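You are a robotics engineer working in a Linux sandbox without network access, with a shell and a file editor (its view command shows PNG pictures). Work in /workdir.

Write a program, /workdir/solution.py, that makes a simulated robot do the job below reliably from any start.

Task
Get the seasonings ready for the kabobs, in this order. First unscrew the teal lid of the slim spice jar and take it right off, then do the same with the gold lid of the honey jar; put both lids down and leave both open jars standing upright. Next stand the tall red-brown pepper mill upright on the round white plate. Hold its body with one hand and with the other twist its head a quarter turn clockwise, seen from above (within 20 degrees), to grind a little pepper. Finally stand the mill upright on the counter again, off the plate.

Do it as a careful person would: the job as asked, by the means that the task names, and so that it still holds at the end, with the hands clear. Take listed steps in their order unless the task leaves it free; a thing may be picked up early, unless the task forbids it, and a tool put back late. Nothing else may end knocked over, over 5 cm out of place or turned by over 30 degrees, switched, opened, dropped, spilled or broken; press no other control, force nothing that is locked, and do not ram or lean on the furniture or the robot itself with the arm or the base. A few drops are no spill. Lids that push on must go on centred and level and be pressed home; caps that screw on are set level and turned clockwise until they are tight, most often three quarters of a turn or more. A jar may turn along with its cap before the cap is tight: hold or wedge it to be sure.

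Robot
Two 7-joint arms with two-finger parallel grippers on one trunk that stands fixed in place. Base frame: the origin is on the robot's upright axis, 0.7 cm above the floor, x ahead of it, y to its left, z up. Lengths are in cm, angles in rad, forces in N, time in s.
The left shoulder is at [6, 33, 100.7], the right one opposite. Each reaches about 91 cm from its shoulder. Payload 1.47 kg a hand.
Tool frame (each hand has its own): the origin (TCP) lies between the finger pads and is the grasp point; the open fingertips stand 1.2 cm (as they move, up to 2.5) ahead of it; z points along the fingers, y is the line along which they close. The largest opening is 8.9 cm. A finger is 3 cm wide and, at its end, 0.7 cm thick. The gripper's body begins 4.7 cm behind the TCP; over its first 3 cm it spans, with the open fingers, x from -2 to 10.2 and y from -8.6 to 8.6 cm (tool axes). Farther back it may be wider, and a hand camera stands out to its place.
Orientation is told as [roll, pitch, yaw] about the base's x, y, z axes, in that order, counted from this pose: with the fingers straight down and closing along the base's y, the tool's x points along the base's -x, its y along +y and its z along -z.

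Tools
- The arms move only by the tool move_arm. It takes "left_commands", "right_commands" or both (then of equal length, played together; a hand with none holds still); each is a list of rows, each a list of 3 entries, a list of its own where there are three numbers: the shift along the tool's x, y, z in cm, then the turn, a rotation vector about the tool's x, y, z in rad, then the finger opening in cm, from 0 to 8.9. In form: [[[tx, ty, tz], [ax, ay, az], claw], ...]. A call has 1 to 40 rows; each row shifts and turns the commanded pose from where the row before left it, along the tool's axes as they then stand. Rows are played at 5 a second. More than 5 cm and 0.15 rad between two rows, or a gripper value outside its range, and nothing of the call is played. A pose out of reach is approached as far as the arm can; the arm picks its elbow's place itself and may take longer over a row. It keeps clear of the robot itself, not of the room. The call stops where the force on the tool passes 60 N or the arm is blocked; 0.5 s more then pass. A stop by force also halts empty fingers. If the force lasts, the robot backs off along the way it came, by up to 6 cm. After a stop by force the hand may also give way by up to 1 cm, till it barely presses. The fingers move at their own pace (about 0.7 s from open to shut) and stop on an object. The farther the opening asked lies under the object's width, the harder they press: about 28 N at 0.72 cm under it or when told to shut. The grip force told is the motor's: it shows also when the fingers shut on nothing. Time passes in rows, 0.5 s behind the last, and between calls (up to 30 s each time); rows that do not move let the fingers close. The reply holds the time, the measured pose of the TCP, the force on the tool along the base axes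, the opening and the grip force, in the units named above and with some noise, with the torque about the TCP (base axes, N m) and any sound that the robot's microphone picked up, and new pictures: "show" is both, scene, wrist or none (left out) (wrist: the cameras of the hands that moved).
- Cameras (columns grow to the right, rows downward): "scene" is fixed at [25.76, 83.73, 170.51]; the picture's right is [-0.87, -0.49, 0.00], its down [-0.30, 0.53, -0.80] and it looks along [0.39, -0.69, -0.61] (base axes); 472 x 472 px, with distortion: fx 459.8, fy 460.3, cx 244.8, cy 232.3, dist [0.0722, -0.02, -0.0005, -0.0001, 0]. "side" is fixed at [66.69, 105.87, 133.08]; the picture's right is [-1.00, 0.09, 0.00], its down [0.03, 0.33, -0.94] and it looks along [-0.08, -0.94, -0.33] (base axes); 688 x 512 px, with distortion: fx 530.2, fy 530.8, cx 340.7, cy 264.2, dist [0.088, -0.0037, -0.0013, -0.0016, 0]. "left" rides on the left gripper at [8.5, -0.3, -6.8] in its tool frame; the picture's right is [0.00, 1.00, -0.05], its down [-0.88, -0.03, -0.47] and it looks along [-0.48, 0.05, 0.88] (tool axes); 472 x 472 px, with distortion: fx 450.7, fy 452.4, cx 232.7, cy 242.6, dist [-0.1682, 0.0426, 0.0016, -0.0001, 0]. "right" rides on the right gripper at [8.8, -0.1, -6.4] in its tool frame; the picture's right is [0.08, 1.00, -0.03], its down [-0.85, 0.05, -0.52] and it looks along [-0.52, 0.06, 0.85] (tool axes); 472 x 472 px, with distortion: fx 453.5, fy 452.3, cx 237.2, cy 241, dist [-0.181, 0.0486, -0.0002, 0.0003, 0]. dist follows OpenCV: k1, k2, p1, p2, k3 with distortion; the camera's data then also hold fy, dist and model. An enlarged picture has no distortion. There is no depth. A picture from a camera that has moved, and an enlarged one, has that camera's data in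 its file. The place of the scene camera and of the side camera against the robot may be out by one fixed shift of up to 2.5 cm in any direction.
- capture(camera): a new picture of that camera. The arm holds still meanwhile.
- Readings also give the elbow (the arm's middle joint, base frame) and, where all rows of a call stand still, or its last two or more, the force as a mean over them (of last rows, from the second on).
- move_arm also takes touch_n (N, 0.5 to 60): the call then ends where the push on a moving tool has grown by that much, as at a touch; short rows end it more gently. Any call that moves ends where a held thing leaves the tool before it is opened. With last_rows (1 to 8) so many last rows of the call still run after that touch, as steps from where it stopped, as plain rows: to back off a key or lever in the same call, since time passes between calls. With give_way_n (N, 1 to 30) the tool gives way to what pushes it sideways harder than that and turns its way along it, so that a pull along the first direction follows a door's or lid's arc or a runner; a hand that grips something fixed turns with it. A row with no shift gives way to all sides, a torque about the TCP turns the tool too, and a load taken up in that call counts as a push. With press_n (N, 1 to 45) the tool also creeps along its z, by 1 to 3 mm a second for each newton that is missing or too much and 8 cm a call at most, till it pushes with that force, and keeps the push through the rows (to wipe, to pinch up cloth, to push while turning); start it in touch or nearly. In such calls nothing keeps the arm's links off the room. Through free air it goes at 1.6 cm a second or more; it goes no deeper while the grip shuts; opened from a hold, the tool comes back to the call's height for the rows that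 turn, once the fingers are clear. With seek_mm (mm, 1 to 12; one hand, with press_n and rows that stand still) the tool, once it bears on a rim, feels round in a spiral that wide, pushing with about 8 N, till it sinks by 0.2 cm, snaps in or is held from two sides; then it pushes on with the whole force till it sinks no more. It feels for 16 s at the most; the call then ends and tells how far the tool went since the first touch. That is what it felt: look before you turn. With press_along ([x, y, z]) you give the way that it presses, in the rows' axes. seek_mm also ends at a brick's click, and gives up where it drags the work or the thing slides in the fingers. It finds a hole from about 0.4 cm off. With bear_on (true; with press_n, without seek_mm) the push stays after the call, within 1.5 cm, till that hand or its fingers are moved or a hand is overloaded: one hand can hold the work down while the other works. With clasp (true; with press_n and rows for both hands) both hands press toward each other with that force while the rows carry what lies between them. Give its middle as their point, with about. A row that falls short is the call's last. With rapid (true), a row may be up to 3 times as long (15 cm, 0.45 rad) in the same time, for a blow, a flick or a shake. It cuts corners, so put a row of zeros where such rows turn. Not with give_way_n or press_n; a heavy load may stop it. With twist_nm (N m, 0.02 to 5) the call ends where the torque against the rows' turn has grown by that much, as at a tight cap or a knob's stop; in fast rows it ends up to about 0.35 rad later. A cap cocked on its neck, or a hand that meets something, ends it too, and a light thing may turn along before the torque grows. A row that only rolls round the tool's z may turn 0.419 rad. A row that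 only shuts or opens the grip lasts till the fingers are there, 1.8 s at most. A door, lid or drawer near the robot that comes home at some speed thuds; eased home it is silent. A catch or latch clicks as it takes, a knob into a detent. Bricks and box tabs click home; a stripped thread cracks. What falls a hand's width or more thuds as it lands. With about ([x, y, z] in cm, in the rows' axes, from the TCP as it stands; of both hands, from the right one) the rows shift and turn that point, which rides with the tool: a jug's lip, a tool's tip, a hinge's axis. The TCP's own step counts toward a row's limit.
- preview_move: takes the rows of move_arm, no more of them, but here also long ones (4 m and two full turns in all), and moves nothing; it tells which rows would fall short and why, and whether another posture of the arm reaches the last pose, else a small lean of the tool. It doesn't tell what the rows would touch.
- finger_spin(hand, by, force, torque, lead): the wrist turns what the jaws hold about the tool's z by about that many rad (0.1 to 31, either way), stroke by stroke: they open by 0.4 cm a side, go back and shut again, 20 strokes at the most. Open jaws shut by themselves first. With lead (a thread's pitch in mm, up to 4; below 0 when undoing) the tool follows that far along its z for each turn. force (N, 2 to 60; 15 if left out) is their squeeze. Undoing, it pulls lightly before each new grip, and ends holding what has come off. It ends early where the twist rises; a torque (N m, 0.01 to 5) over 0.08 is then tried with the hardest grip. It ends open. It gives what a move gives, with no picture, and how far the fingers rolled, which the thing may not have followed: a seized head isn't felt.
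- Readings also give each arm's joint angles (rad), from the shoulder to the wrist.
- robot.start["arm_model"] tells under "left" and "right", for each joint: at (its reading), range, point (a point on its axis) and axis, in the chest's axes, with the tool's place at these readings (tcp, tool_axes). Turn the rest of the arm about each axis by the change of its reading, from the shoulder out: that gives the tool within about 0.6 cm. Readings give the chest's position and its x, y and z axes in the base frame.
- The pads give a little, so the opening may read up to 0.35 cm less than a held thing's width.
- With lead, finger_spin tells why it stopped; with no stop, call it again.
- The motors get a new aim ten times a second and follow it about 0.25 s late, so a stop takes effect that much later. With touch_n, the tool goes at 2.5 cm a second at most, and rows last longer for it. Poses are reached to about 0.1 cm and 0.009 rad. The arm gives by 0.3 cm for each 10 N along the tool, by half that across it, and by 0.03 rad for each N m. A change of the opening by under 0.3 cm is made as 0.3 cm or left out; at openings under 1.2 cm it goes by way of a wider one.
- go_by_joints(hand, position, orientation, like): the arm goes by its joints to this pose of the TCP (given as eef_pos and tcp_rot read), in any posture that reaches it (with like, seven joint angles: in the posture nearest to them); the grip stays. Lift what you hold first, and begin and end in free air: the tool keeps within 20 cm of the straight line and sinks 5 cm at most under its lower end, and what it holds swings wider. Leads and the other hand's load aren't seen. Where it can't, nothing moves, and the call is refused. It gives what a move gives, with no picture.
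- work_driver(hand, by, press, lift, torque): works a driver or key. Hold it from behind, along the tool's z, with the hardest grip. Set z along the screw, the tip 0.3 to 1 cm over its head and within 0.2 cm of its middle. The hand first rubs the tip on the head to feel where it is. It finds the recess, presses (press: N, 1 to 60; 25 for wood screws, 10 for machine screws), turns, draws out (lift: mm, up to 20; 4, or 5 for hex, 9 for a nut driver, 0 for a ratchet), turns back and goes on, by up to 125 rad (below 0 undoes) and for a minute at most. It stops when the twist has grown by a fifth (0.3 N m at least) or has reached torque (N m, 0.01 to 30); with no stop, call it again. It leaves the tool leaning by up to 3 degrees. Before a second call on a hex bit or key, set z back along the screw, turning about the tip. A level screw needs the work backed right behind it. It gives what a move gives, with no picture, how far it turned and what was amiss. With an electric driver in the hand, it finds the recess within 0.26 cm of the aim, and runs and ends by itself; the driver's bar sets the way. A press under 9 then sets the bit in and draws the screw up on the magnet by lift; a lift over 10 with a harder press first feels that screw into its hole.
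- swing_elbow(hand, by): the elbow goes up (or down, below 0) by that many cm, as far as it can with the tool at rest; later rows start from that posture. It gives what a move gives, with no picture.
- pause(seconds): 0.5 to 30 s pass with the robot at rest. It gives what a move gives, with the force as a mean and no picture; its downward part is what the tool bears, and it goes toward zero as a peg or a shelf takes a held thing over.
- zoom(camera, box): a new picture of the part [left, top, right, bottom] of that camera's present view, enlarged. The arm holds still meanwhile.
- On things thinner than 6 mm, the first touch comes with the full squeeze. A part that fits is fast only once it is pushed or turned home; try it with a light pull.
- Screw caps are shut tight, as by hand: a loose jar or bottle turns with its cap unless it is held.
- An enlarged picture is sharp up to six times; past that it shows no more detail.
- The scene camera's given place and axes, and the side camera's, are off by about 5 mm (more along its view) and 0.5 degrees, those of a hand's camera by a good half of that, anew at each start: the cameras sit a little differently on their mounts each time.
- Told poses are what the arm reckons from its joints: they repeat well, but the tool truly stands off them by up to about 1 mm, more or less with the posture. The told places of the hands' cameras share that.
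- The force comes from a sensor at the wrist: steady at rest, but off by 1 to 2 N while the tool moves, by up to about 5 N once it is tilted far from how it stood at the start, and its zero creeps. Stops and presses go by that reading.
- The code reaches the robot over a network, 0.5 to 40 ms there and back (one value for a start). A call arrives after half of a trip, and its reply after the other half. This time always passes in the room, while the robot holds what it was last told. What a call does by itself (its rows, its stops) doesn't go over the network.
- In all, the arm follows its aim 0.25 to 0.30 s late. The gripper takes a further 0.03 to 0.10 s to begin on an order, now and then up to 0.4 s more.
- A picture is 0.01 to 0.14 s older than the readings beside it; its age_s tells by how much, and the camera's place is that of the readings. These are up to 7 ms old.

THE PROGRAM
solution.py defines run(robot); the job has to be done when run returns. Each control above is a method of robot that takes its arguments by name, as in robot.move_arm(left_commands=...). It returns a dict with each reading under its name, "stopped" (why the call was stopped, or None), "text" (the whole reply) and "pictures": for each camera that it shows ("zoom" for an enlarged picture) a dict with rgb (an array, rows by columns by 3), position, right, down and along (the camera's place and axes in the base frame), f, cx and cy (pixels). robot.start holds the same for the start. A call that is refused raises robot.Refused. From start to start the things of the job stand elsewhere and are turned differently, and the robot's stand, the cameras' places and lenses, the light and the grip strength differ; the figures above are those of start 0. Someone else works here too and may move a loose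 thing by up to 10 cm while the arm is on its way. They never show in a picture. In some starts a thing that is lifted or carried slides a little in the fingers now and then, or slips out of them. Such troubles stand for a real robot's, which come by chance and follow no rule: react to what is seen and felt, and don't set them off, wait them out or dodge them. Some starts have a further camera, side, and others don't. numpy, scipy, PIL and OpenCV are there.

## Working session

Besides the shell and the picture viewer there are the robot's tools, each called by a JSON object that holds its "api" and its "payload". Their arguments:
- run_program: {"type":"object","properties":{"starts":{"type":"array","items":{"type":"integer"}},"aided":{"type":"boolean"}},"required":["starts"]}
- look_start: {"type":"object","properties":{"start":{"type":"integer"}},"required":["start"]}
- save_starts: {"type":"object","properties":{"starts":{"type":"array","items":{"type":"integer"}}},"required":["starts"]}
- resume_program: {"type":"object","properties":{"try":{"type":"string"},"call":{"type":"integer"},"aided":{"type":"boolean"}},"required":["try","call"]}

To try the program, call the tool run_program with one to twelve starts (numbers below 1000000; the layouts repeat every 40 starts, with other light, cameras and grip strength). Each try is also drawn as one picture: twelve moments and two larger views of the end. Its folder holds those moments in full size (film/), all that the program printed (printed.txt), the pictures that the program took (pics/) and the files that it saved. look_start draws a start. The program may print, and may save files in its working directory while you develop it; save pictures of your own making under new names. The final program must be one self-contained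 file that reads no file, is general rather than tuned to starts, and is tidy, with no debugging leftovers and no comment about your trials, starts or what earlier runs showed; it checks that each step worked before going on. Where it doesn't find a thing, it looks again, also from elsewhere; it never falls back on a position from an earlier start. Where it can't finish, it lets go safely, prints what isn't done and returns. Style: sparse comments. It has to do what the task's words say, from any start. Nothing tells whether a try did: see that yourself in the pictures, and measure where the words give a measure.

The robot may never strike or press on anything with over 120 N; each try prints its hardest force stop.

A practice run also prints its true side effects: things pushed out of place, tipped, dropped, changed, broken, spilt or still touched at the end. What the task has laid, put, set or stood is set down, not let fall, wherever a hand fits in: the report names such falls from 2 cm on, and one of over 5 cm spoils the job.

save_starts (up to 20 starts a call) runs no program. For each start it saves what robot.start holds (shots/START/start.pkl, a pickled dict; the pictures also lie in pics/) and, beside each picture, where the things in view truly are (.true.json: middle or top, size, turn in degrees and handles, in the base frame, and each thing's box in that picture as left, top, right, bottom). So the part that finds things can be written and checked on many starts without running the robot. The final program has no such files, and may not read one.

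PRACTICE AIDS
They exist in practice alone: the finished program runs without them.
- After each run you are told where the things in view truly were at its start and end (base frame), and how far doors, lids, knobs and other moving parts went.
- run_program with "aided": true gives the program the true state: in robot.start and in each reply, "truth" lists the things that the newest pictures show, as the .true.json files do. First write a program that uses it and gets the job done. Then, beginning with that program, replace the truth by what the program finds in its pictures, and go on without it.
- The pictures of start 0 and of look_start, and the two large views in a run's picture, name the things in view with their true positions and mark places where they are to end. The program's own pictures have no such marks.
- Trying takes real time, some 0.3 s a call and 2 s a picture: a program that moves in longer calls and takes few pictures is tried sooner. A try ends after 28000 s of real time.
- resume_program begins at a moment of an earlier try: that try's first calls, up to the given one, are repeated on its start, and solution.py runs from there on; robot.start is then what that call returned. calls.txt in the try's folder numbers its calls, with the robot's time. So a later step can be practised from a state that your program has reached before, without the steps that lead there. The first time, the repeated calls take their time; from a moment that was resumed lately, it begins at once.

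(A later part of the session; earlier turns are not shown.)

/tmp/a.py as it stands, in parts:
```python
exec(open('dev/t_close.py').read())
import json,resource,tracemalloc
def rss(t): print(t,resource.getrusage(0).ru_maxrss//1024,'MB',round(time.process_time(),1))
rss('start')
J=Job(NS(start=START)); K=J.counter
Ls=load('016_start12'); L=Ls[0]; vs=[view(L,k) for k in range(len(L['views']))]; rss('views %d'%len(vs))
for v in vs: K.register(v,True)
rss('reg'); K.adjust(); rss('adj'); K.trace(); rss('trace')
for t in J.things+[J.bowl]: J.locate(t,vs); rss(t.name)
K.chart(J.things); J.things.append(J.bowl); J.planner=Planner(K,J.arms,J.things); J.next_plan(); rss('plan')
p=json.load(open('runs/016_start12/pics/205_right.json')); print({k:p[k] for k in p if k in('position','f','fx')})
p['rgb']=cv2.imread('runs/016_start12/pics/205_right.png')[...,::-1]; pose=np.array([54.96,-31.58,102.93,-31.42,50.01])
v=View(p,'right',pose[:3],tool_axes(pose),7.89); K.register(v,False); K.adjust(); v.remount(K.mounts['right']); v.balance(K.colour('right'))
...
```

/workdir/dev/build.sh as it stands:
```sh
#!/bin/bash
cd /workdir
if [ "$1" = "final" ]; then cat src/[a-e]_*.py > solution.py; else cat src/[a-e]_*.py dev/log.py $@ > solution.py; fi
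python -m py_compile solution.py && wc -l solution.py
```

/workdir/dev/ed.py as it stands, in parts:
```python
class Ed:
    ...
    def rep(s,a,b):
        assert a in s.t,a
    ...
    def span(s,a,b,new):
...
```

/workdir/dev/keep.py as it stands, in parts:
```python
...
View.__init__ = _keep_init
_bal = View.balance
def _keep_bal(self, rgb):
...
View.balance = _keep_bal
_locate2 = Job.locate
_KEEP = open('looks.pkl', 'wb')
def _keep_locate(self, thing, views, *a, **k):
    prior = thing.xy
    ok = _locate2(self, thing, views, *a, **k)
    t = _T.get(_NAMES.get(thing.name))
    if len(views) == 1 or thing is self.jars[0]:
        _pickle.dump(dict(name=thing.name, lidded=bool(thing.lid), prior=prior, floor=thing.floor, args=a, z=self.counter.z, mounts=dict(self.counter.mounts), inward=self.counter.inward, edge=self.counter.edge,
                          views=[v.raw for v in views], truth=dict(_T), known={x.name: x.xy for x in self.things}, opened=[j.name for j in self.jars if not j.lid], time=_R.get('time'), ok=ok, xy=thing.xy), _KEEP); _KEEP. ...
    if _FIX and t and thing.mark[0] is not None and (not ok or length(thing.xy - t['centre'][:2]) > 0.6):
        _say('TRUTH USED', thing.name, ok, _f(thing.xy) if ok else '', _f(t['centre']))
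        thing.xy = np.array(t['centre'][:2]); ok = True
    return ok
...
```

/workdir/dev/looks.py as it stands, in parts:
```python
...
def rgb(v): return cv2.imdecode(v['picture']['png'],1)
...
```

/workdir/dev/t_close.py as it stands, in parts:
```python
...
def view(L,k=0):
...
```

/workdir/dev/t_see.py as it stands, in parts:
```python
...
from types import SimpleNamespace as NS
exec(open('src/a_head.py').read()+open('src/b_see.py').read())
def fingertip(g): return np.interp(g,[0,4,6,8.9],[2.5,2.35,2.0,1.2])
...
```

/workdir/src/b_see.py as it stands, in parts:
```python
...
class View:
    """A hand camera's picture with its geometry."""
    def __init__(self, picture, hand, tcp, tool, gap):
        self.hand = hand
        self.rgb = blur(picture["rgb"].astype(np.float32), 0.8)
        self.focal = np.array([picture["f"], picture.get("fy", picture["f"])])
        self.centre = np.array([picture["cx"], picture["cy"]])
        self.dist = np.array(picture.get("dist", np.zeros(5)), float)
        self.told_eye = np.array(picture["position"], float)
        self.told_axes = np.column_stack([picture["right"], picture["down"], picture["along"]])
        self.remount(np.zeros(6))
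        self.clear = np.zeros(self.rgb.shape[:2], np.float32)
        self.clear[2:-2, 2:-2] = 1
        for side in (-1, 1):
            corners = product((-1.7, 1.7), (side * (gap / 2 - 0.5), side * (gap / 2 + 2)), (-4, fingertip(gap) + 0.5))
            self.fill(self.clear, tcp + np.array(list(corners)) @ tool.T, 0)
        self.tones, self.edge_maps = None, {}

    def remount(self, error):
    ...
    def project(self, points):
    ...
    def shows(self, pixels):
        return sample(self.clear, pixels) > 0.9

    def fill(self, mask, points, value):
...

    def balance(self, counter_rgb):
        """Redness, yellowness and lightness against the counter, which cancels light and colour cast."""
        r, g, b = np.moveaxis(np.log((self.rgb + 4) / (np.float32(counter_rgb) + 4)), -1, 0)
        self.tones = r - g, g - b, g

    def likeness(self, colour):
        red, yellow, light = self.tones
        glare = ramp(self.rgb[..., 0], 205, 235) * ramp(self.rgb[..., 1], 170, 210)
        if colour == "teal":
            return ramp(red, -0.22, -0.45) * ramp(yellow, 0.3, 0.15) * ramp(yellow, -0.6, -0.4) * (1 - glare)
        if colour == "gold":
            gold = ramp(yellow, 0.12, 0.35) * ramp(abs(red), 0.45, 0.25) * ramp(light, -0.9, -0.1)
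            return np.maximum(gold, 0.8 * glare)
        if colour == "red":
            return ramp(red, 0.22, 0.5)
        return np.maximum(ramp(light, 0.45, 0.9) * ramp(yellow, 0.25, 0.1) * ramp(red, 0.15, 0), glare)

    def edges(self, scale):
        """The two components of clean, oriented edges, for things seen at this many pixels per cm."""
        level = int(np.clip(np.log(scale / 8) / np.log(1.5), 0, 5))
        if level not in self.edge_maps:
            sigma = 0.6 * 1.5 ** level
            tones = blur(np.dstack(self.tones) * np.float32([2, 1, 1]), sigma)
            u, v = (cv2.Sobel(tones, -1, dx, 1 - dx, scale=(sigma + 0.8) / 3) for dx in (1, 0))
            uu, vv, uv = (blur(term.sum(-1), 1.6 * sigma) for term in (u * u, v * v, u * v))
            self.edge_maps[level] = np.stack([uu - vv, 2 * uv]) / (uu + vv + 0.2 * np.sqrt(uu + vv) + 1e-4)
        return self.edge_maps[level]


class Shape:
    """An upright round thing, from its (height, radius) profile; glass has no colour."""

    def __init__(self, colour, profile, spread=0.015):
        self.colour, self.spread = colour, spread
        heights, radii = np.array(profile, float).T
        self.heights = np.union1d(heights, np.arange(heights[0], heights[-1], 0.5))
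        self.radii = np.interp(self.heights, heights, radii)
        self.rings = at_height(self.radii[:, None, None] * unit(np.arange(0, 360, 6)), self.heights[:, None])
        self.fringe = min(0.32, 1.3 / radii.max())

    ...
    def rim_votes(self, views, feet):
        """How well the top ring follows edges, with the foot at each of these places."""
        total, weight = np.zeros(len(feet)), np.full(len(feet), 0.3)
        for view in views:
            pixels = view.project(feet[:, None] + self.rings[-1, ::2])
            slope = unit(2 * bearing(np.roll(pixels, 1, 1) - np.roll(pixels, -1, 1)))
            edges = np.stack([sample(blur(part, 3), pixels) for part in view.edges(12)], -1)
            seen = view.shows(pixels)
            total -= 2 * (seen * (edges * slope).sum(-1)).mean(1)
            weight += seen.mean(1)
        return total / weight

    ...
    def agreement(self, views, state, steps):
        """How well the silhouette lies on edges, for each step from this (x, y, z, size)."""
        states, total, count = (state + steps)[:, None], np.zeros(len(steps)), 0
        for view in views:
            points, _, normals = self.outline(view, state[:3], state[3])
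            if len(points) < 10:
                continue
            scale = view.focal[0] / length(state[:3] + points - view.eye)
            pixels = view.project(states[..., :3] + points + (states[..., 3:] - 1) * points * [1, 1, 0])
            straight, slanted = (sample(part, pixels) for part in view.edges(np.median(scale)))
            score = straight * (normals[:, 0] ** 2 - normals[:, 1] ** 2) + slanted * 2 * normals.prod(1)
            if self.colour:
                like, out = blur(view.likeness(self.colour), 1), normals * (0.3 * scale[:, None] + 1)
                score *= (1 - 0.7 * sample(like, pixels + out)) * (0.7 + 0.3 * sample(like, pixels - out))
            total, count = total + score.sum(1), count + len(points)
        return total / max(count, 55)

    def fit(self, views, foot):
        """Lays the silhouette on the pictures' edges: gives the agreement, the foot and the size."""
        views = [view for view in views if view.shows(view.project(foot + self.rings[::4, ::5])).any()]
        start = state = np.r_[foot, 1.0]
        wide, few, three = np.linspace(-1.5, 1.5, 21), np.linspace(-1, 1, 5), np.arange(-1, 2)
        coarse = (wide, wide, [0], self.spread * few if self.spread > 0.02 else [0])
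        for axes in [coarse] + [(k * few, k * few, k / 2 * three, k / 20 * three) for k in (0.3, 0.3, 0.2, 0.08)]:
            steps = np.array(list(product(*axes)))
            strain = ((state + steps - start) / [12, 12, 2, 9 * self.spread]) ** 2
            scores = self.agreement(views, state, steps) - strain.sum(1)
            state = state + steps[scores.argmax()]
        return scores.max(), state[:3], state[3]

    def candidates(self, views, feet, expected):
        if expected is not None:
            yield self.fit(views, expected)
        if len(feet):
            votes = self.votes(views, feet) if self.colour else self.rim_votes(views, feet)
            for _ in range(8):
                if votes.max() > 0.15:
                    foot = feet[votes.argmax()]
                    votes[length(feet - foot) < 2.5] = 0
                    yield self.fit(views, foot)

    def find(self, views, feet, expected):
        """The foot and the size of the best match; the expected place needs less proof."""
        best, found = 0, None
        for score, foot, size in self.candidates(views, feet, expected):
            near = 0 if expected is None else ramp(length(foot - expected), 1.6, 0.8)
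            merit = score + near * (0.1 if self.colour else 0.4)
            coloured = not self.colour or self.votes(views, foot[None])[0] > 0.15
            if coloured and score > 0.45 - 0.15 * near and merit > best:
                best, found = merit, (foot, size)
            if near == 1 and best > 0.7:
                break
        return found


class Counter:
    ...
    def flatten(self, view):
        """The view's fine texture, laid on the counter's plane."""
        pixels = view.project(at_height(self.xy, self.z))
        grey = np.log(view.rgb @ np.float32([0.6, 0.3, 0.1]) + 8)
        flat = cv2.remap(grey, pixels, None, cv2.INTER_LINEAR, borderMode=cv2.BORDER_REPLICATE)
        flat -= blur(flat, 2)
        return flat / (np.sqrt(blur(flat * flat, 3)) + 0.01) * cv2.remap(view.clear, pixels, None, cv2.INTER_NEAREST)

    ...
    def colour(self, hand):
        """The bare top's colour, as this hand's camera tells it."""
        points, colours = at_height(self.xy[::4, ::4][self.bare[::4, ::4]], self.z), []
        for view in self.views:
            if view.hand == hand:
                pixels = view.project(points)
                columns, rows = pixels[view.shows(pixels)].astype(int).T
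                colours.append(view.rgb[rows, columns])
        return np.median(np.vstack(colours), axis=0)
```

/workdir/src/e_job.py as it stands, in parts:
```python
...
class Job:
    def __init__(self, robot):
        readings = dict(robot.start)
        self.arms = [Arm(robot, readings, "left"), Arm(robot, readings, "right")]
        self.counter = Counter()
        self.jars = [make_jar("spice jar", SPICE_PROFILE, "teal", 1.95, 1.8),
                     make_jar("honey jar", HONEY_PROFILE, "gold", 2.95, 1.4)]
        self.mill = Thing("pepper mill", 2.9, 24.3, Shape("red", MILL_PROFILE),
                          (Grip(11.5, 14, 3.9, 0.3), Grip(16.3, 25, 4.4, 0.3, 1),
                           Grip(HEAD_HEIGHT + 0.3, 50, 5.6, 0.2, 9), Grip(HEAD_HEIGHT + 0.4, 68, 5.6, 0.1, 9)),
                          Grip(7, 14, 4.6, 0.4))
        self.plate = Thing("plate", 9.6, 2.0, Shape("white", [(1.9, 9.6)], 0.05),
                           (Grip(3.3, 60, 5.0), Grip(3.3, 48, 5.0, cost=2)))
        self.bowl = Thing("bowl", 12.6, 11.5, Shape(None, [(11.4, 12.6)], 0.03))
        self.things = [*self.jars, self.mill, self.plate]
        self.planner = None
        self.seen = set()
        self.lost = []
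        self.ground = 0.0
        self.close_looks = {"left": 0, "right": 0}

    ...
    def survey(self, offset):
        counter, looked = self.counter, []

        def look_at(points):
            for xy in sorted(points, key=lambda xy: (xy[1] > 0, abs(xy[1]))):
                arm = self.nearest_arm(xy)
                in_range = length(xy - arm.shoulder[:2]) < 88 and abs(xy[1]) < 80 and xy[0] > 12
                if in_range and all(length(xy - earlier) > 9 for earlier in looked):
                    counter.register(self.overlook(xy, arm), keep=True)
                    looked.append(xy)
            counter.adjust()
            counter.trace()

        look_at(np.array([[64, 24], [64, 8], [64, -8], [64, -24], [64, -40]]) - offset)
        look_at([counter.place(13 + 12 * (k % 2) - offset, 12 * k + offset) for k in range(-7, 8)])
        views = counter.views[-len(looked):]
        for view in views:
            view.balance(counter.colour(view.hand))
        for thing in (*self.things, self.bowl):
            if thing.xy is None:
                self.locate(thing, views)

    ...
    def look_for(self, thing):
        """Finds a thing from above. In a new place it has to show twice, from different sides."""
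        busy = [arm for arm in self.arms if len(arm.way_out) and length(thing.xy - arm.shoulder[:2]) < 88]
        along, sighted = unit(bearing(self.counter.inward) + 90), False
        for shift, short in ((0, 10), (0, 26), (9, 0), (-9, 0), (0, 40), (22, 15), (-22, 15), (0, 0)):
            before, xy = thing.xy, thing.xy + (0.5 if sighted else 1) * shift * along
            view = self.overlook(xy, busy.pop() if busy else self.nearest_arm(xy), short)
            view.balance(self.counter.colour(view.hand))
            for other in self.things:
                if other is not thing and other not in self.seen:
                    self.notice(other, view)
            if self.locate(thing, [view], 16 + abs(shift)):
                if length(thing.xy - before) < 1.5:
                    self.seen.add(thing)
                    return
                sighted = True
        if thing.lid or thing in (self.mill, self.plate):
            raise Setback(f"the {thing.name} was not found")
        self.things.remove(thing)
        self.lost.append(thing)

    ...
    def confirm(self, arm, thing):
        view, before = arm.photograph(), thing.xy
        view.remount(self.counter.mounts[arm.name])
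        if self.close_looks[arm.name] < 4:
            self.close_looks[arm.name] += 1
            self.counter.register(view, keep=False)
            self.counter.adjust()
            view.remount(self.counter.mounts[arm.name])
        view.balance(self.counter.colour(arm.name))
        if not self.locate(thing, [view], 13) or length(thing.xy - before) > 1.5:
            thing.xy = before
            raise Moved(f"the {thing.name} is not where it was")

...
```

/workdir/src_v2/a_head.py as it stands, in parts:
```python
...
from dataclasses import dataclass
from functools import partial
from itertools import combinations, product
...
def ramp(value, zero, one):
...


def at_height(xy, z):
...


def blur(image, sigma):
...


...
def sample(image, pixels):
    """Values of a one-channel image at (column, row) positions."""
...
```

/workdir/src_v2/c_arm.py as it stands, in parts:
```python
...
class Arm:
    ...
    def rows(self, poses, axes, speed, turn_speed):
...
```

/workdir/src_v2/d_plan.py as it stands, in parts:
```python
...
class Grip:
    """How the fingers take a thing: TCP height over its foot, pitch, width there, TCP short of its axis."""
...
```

```bash
cd /workdir && cat dev/t_close.py dev/v_at.py dev/sum.py dev/t_plan.py dev/ed.py; ls runs | tail -40; export OMP_NUM_THREADS=1 OPENBLAS_NUM_THREADS=1; python /tmp/a.py
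```

```text
import sys,glob,time
sys.path.insert(0,'dev')
from looks import load as _load,rgb
def load(run):
    Ls=_load(run)
    C={h:np.median([v['counter_rgb'] for v in Ls[0]['views'] if v['hand']==h],0) for h in('left','right')}
    for L in Ls:
        for v in L['views']: v['counter_rgb']=C[v['hand']]
    return Ls
from types import SimpleNamespace as NS
import pickle
exec(''.join(open(f).read() for f in sorted(glob.glob('src/[a-e]_*.py'))))
START=pickle.load(open('shots/0/start.pkl','rb'))
NAMES={'spice jar':'spice jar','honey jar':'honey jar','pepper mill':'pepper mill','plate':'side plate'}
def view(L,k=0):
    r=L['views'][k]; v=View({**r['picture'],'rgb':rgb(r)},r['hand'],r['tcp'],r['tool'],r['gap']); v.remount(L['mounts'][r['hand']]); v.balance(r['counter_rgb']); v.img=rgb(r); return v
def draw(v,shape,foot,col,im=None,size=1):
    im=v.img.copy() if im is None else im
    for p in shape.outline(v,np.array(foot),size)[1]: cv2.circle(im,tuple(int(round(x)) for x in p),1,col,-1)
    return im
def sheet(ims,cols=5,k=0.7,name='pics/a.png'):
    ims=[cv2.resize(i,None,fx=k,fy=k,interpolation=cv2.INTER_AREA) for i in ims]
    ims+=[ims[0]*0]*(-len(ims)%cols)
    cv2.imwrite(name,np.vstack([np.hstack(ims[i:i+cols]) for i in range(0,len(ims),cols)])[...,::-1])
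def label(im,t): cv2.putText(im,t,(4,22),0,.7,(255,255,255),2); return im
def grey(x): return np.repeat((x.clip(0,1)*255).astype(np.uint8)[...,None],3,2)
def runs(*pats): return [d[5:] for p in pats for d in sorted(glob.glob('runs/'+p))]
def bowl_of(L):
    c=L['truth']['long counter']; return np.r_[c['top'][:2]+3.8*unit(c['yaw'])-9.3*unit(c['yaw']+90),L['z']]
import sys; A=sys.argv[1:]
exec(open('dev/t_close.py').read())
J=Job(NS(start=START)); ALL={t.name:t for t in J.things+[j.lid for j in J.jars]}; ims=[]
for a in A:
    run,tm=a.split(':'); L=min(load(run)[1:],key=lambda L:abs(L['time']-float(tm))); th=ALL[L['name']]; v=view(L); th.floor=L['floor']
    sh,h=(th.shape,0) if th.name in L['opened'] else th.mark
    t=L['truth'].get(NAMES.get(th.name)); foot=np.r_[t['centre'][:2] if t else L['prior'],L['z']+h]
    s,f,z=sh.fit([v],np.r_[L['prior'],L['z']+h]); print(a,th.name,'fit %.2f'%s,(f-foot).round(2),'at truth %.2f'%sh.agreement([v],np.r_[foot,1],np.zeros((1,4)))[0],sh.votes([v],f[None]) if sh.colour else '')
    ims.append(label(draw(v,sh,f,(255,0,255),draw(v,sh,foot,(0,255,0)),z),a[4:]))
sheet(ims,min(4,len(ims)),1)
import sys,re,glob,numpy as np
N={'spice jar':'S','honey jar':'H','pepper mill':'M','plate':'P','lid of the spice jar':'Ls','lid of the honey jar':'Lh','bowl':'B'}
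for d in sorted(sum([glob.glob('/workdir/runs/'+a) for a in sys.argv[1:]],[])):
    out=[]
    for l in open(d+'/log.txt'):
        t=l.split()[0].split('.')[0]
        g=re.search(r'## plan (\w+) c(\w+) (.*) (left|right) h([\d.]+) p(\d+)',l)
        if g:
            x=f'{g[1][0]}{N[g[3]]}{g[4][0]}{g[6]}'
            if out and re.fullmatch(x+r'@\d+',out[-1]): out.pop()
            out.append(f'{x}@{t}')
        elif '##' in l: out.append(f'[{t} '+l.split('## ')[1].strip()[:70]+']')
        g=re.search(r'locate (.*) (True|False).*?(?:ERR \((\S+) (\S+)\))? z ',l)
        if g and g[2]=='False': out.append(f'?{N[g[1]]}@{t}')
        elif g and g[3] and np.hypot(float(g[3]),float(g[4]))>0.6: out.append(f'err{N[g[1]]}{np.hypot(float(g[3]),float(g[4])):.1f}@{t}')
    print(d.split('/')[-1],' '.join(out))
import sys,pickle,glob,time,json,types
from types import SimpleNamespace as NS
src=''.join(open(f).read() for f in sorted(glob.glob('src/[a-e]_*.py')))
exec(src)
def layout(s):
    T={}
    for f in glob.glob(f'shots/{s%40}/pics/*.true.json'):
        for t in json.load(open(f))['things']: T[t['name']]=t
    return T
def setup(s):
    T=layout(s); J=Job(NS(start=pickle.load(open(f'shots/{s%40}/start.pkl','rb')))); K=J.counter; c=T['long counter']
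    K.z=c['top'][2]; K.inward=unit(c['yaw']); K.edge=K.inward@c['top'][:2]-35.15; u=unit(c['yaw']+90)
    d=K.depth(K.xy); a=(K.xy-c['top'][:2])@u
    K.bare=(d>0)&(d<27+2*(abs(a+9.2)<12))&(abs(a)<66)&~((a<-47)&(d>22))
    for t,n in zip(J.things,('spice jar','honey jar','pepper mill','side plate')): t.xy=np.array(T[n]['centre'][:2])
    J.plate.radius=T['side plate']['size'][0]/2
    if s>=40:
        rng=np.random.default_rng(s)
        for t in J.things:
            for _ in range(200):
                xy=t.xy+rng.uniform(0,10)*unit(rng.uniform(0,360))
                if min(t.radius+1,7)<K.depth(xy)<26-t.radius and abs((xy-c['top'][:2])@u)<58 and all(length(xy-o.xy)>o.radius+t.radius+1.5 for o in J.things if o is not t): t.xy=xy; break
    K.chart(J.things); J.bowl.xy=c['top'][:2]+3.8*K.inward-9.3*u; J.things.append(J.bowl); J.planner=Planner(K,J.arms,J.things); return J
def put(arm,pose,gap):
    arm.readings[arm.name+'_eef_pos']=pose[:3]; arm.readings[arm.name+'_tcp_rot']=Rotation.from_matrix(tool_axes(pose)@FINGERS_DOWN).as_euler('xyz'); arm.readings[arm.name+'_finger_gap']=gap
def sim(s):
    J=setup(s); P=J.planner; log=[]; t0=time.time(); f=lambda xy:'%d,%d'%tuple(np.round(xy))
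    for i in range(22):
        p=J.next_plan()
        if p is None: break
        if not np.isfinite(p.cost): log.append('FAIL:'+p.step); break
        t,arm,g,sk=p.details[:4]; nm={'spice jar':'S','honey jar':'H','pepper mill':'M','plate':'P'}.get(t.name,'LID'); A=arm.name[0]
        if nm in'SH' and not t.lid: nm=nm.lower(); P.tidied.add(t)
        if p.step in('carry','slide') and t.home is None: t.home=t.xy
        if p.step=='carry': t.turned+=np.diff(P.carry_poses(t,arm,g,sk,p.details[4][[0,-1]])[:,3])[0]; t.xy=p.details[4][-1]; log.append(f'{nm}>{"home" if t.stray(t.xy)<3.5 else f(t.xy)}{A}'+(f'(c{p.cost:.0f})' if p.cost>40 else ''))
        elif p.step=='slide':
            t.xy=p.details[4]; log.append(f'P>{"home" if t.stray(t.xy)<3.5 else f(t.xy)}')
        elif p.step=='grind': J.ground=90; log.append(f'G{A}{p.cost:.0f}')
        else:
            tu=P.other(arm); h=P.grip_pose(arm,g,sk,t.xy); put(arm,h,g.width); put(tu,P.lid_way(tu,t,t.xy,h[3])[-1]+change(z=2.5),2*t.lid.radius)
            r=P.lid_route(tu,tu.pose,arm.spheres(h,g.width),t,P.besides(t),P.grinding_room()).details; x=''
            if not len(r): log.append('FAIL:lid'); break
            t.lid.xy=r[-1][:2]; J.things.append(t.lid); t.lid=None; log.append(f'U{nm}{A}{p.cost:.0f}')
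    else: log.append('FAIL:loop')
    log+=[f'FAR{j.stray(j.xy):.0f}' for j in J.jars if j.stray(j.xy)>3.5]
    return f'{s} {time.time()-t0:.0f}s n{len(log)} '+' '.join(log)
if __name__=='__main__':
    from multiprocessing import Pool
    with Pool(2) as p:
        for r in p.imap(sim,eval(sys.argv[1])): print(r,flush=True)
class Ed:
    def __init__(s,p): s.p='/workdir/'+p; s.t=open(s.p).read()
    def __enter__(s): return s
    def __exit__(s,e,*a):
        if not e: open(s.p,'w').write(s.t)
    def rep(s,a,b):
        assert a in s.t,a
        s.t=s.t.replace(a,b)
    def span(s,a,b,new):
        i=s.t.index(a); j=s.t.index(b,i+1) if b else len(s.t); s.t=s.t[:i]+new+s.t[j:]
007_start40
007_start41
007_start42
007_start43
007_start45
007_start46
007_start49
007_start52
007_start62
007_start65
007_start74
007_start78
008_start0
009_start1
009_start2
009_start25
009_start3
009_start4
009_start5
009_start6
009_start9
010_start4
011_start4
012_start0
013_start1
013_start25
013_start3
013_start6
014_start1
015_start1
016_start11
016_start12
016_start18
016_start22
016_start23
016_start28
016_start35
016_start37
016_start38
016_start7
start 98 MB 0.5
views 16 265 MB 0.8
reg 376 MB 1.8
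adj 411 MB 3.2
trace 418 MB 5.1
spice jar 418 MB 6.9
honey jar 418 MB 8.6
pepper mill 607 MB 14.0
plate 607 MB 17.5
bowl 607 MB 20.3
plan 607 MB 21.7
{'position': [57.25, -32.47, 113.61], 'f': 444.0}
True [ 59.29 -34.32]
end 607 MB 22.5
```

```bash
cd /workdir && cp -r src src_v3 && export OMP_NUM_THREADS=1 OPENBLAS_NUM_THREADS=1 && PYTHONPATH=dev python - <<'EOF'
from ed import Ed
with Ed('src/a_head.py') as e:
    e.rep('from functools import partial','from functools import lru_cache, partial')
with Ed('src/b_see.py') as e:
    e.rep('''        self.hand = hand
        self.rgb = blur(picture["rgb"].astype(np.float32), 0.8)
''','''        self.hand = hand
        self.picture = picture["rgb"]
        self.counter_rgb = None
''')
    e.rep('self.clear = np.zeros(self.rgb.shape[:2], np.float32)','self.clear = np.zeros(self.picture.shape[:2], np.uint8)')
    e.rep('''        self.tones, self.edge_maps = None, {}
''','')
    e.rep('''        return sample(self.clear, pixels) > 0.9
''','''        columns, rows = np.moveaxis(np.int32(pixels + 0.5), -1, 0)
        return self.clear[rows.clip(0, len(self.clear) - 1), columns.clip(0, self.clear.shape[1] - 1)] > 0
''')
    e.span('    def balance(self','        if colour == "teal"','''    def rgb(self):
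        return blur(np.float32(self.picture), 0.8)

    def tones(self):
        """Redness, yellowness and lightness against the counter, which cancels light and colour cast."""
        r, g, b = np.moveaxis(np.log((self.rgb() + 4) / (np.float32(self.counter_rgb) + 4)), -1, 0)
        return r - g, g - b, g

    @lru_cache(maxsize=24)
    def likeness(self, colour):
        (red, yellow, light), rgb = self.tones(), self.rgb()
        glare = ramp(rgb[..., 0], 205, 235) * ramp(rgb[..., 1], 170, 210)
''')
    e.span('    def edges(self','\n\nclass Shape','''    @lru_cache(maxsize=24)
    def edges(self, level):
        """The two components of clean, oriented edges, the coarser the higher the level."""
        sigma = 0.6 * 1.5 ** level
        tones = blur(np.dstack(self.tones()) * np.float32([2, 1, 1]), sigma)
        u, v = (cv2.Sobel(tones, -1, dx, 1 - dx, scale=(sigma + 0.8) / 3) for dx in (1, 0))
        uu, vv, uv = (blur(term.sum(-1), 1.6 * sigma) for term in (u * u, v * v, u * v))
        return np.stack([uu - vv, 2 * uv]) / (uu + vv + 0.2 * np.sqrt(uu + vv) + 1e-4)
''')
    e.rep('view.edges(12)','view.edges(1)')
    e.rep('''            straight, slanted = (sample(part, pixels) for part in view.edges(np.median(scale)))
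''','''            level = int(np.clip(np.log(np.median(scale) / 8) / np.log(1.5), 0, 5))
            straight, slanted = (sample(part, pixels) for part in view.edges(level))
''')
    e.rep('[12, 12, 2, 9 * self.spread]','[7, 7, 2, 9 * self.spread]')
    e.rep('''            votes = self.votes(views, feet) if self.colour else self.rim_votes(views, feet)
''','''            vote = self.votes if self.colour else self.rim_votes
            votes = np.concatenate([vote(views, part) for part in np.array_split(feet, 1 + len(feet) // 1000)])
''')
    e.rep('''            coloured = not self.colour or self.votes(views, foot[None])[0] > 0.15
            if coloured and score''','''            plausible = not self.colour or near * score > 0.6 or self.votes(views, foot[None])[0] > 0.15
            if plausible and score''')
    e.rep('''        pixels = view.project(at_height(self.xy, self.z))
        grey = np.log(view.rgb @''','''        pixels = np.concatenate([view.project(at_height(strip, self.z)) for strip in np.array_split(self.xy, 20)])
        grey = np.log(view.rgb() @''')
    e.rep('colours.append(view.rgb[rows, columns])','colours.append(view.rgb()[rows, columns])')
with Ed('src/e_job.py') as e:
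    e.rep('view.balance(counter.colour(view.hand))','view.counter_rgb = counter.colour(view.hand)')
    e.rep('view.balance(self.counter.colour(view.hand))','view.counter_rgb = self.counter.colour(view.hand)')
    e.rep('view.balance(self.counter.colour(arm.name))','view.counter_rgb = self.counter.colour(arm.name)')
    e.rep('(Grip(3.3, 60, 5.0), Grip(3.3, 48, 5.0, cost=2))','(Grip(3.2, 44, 5.0), Grip(3.3, 52, 5.0, cost=2))')
with Ed('dev/t_close.py') as e:
    e.rep("v.balance(r['counter_rgb'])","v.counter_rgb=r['counter_rgb']")
with Ed('dev/keep.py') as e:
    e.span('_bal = View.balance','_locate2 =','')
    e.rep("views=[v.raw for v in views]","views=[{**v.raw, 'counter_rgb': v.counter_rgb} for v in views]")
EOF
python /tmp/a.py; grep -h -A12 "plan slide" runs/016_*/log.txt | grep touch_n | cut -c1-120 | head; grep -h "plan slide" runs/01[36]_*/log.txt | awk '{print $9}' | sort | uniq -c
```

```text
start 98 MB 0.5
views 16 149 MB 0.7
reg 199 MB 1.2
adj 233 MB 1.7
trace 306 MB 3.0
spice jar 306 MB 4.6
honey jar 306 MB 6.0
pepper mill 306 MB 11.0
plate 306 MB 14.0
bowl 306 MB 17.0
plan 306 MB 18.4
{'position': [57.25, -32.47, 113.61], 'f': 444.0}
 316.0 #172 l move 13 {'touch_n': 3} (64.90 55.90 93.90 8.74 60.26) gap 4.99 F (0.0 0.3 1.1) T (0.01 0.07 -0.04) q (0.3 
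 458.8 #240 l move 13 {'touch_n': 3} (62.47 27.77 93.87 8.57 59.92) gap 4.99 F (0.0 -0.1 1.2) T (-0.02 0.08 -0.03) q (-0
 280.2 #157 r move 13 {'touch_n': 3} (70.87 -12.51 95.63 15.90 60.15) gap 4.96 F (-0.3 0.1 0.3) T (-0.02 -0.07 0.00) q (
 299.7 #168 r move 13 {'touch_n': 3} (70.75 -12.62 95.62 0.78 59.81) gap 4.96 F (-0.5 -0.3 -0.2) T (0.04 -0.09 0.02) q (
 341.1 #192 r move 13 {'touch_n': 3} (70.79 -12.51 95.61 -14.36 59.98) gap 4.96 F (-0.2 0.1 0.0) T (0.00 -0.11 0.00) q (
 409.6 #230 l move 13 {'touch_n': 3} (70.87 -12.50 95.57 -37.22 47.77) gap 5.00 F (-1.0 0.5 0.9) T (-0.07 -0.07 -0.02) q
 336.1 #190 l move 13 {'touch_n': 3} (66.63 39.56 94.89 -0.44 60.09) gap 4.96 F (0.0 -0.4 1.2) T (-0.01 0.09 0.10) q (-0
 285.8 #158 l move 13 {'touch_n': 3} (60.54 57.04 93.98 12.24 60.21) gap 4.96 F (-0.9 -0.4 1.1) T (0.06 -0.04 0.03) q (-
 315.6 #170 l move 13 {'touch_n': 3} (59.89 32.59 93.97 -0.49 59.92) gap 5.04 F (-0.2 -0.4 0.9) T (0.04 -0.05 0.05) q (0
 346.0 #190 l move 13 {'touch_n': 3} (60.72 42.91 94.12 4.39 59.92) gap 5.00 F (-0.3 0.3 0.3) T (-0.03 -0.03 0.00) q (2.
      2 p48
     28 p60Traceback (most recent call last):
  File "/tmp/a.py", line 13, in <module>
    v=View(p,'right',pose[:3],tool_axes(pose),7.89); K.register(v,False); K.adjust(); v.remount(K.mounts['right']); v.balance(K.colour('right'))
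                                                                                                                    ^^^^^^^^^
AttributeError: 'View' object has no attribute 'balance'
```

```bash
cd /workdir && export OMP_NUM_THREADS=1 OPENBLAS_NUM_THREADS=1 && time python dev/t_plan.py "range(40)" 2>&1 | cut -c1-200
```

```text
0 10s n11 S>62,6r USr0 H>62,-12r UHl0 s>homer h>homer P>62,28 M>62,28r Gr2 M>60,-2l P>home
1 9s n9 S>63,-7l USl5 UHr18 P>59,30 M>59,30r Gr1 M>56,60l P>home s>homel
2 11s n10 S>61,4l USr2 s>homel M>65,-41r UHl1 P>64,25 M>64,25r Gr1 M>74,47l P>home
3 11s n11 S>64,-11l USl0 UHr30 h>76,9l(c57) s>homel P>67,25 M>67,25r Gr2 M>81,54l P>home h>homel
4 11s n11 S>59,-12l USl0 s>homel H>59,-2r UHl2 P>62,28 M>62,28l Gr1 M>60,10l h>homer P>home
5 12s n10 S>66,20l USr11 M>66,-12r H>60,5r UHr2 s>homel h>homer M>59,36r Gr10 M>53,61l
6 14s n12 S>57,10r USr0 H>60,-4l M>63,-32r UHl1 P>57,32 M>57,32r Gr0 M>70,21r h>homer P>home s>homer
7 10s n11 S>61,-19l USl0 H>61,5l UHr5 h>homel s>homel P>60,31 M>60,31r Gr1 M>62,-9r P>home
8 9s n11 S>61,4l USr2 s>homel H>61,-2l UHl5 h>homel P>64,26 M>64,26l Gr1 M>75,55l P>home
9 6s n7 S>59,-35r USl1 s>homer UHl1 M>70,-15r Gl1 M>81,1l
10 16s n11 S>59,7l USr0 H>56,-5l UHr3 P>57,33 M>57,33r Gr0 M>69,6r P>home s>homel h>homel
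11 8s n9 S>61,8r USr1 s>homer UHl1 h>71,6l(c58) M>59,31l Gr0 M>63,52l h>homel
12 8s n11 S>61,-12l USl2 H>62,-2l UHl8 s>homel h>homer P>67,25 M>67,25r Gr3 M>69,45l P>home
13 5s n7 S>63,5r USr1 s>homer UHl7 M>61,26r Gr0 M>69,46l
14 7s n11 S>63,-19l USl0 s>homel H>63,-7l UHl1 h>homel P>63,27 M>63,27r Gr1 M>62,9l P>home
15 5s n9 S>62,5l USr1 s>homel UHl0 P>63,27 M>63,27r Gr1 M>60,3r P>home
16 8s n11 S>62,8l USr3 s>homer H>60,4l UHr3 h>homel P>61,30 M>61,30l Gr1 M>60,0r P>home
17 6s n9 USr3 H>63,-9r UHl1 h>homer P>63,27 M>63,27l Gr1 M>61,57l P>home
18 9s n12 S>61,-20r USl0 H>60,4l UHr6 h>homel P>61,28 M>61,28r Gr1 M>63,-6r P>home M>71,-12l s>homer
19 7s n9 S>60,1r USr2 H>62,-31r UHl1 s>homer M>61,24r Gr2 M>61,45l h>homer
20 8s n11 S>63,-18r USl1 H>61,-4l UHl4 s>homel P>64,28 M>64,28r Gr2 M>67,60l h>homer P>home
21 6s n10 S>63,-13l USl2 s>homel H>homel UHr1 P>61,29 M>61,29l Gr1 M>72,6l P>home
22 6s n9 S>58,-36r USl1 s>homer UHl1 P>69,-16 M>69,-16r Gl1 M>84,0l P>home
23 11s n14 M>66,-39r(c43) S>63,-15l USl0 s>homel H>homel UHr2 P>63,27 LID>73,-23r(c58) h>71,1r(c63) M>63,27r Gr1 M>62,57l h>homer P>home
24 8s n9 S>59,-4r USl1 UHr2 P>58,32 M>58,32r(c41) Gr0 M>57,58l P>home s>homer
25 11s n12 S>61,-4l USl0 s>72,-17l(c47) H>61,-4l UHl4 P>65,26 M>65,26l(c41) Gr1 M>69,73l P>home h>homel s>homel
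26 5s n9 S>62,6l USr1 s>homel UHl0 P>63,28 M>63,28r Gr1 M>60,4r P>home
27 4s n6 S>homel USr1 UHl4 M>65,31l Gr8 M>65,52l
28 6s n8 M>73,-47r(c42) S>67,-25r USl1 s>homer UHl0 M>66,30r Gr8 M>69,49l
29 7s n9 S>62,-7l USl2 UHr13 P>59,31 M>59,31r(c41) Gr1 M>57,59l P>home s>homel
30 8s n9 S>64,13l USr2 s>homel H>60,-3r UHl0 h>homer M>62,34r Gr9 M>71,53l
31 9s n11 S>61,4l USr4 s>homel H>63,-10l UHl0 h>homel P>64,28 M>64,28r Gr1 M>65,54l P>home
32 6s n8 USr10 H>homer UHl2 P>64,26 M>64,26r Gr1 M>75,13l P>home
33 13s n11 S>59,9r USr1 H>60,-5r UHl9 P>58,31 M>58,31r(c41) Gr0 M>68,58l h>homer P>home s>homer
34 7s n9 USr10 H>67,-20r UHl1 h>homer P>59,31 M>59,31r Gr0 M>59,1r P>home
35 10s n11 USr31 UHr2 s>73,4l(c62) P>63,28 h>63,-26r(c57) M>63,28r Gr1 M>71,58l P>home h>homel s>homel
36 11s n11 S>60,3l USr0 H>62,-13l UHl1 P>58,31 M>58,31r Gr0 M>55,61l P>home s>homel h>homer
37 10s n11 M>66,-10r S>61,5l USr0 UHr36 P>59,33 M>59,33r Gr5 M>64,18r P>home M>68,38l s>homel
38 6s n6 S>homer USl6 UHl0 M>66,-17r(c51) Gl1 M>80,-1l
39 8s n11 S>63,7l USr1 s>homel H>64,-11l UHl0 P>62,29 M>62,29r Gr1 M>61,5r h>homer P>home
real	2m57.946s
user	5m46.743s
sys	0m0.545s
```

```bash
cd /workdir && dev/build.sh dev/keep.py
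```

```text
1522 solution.py
```

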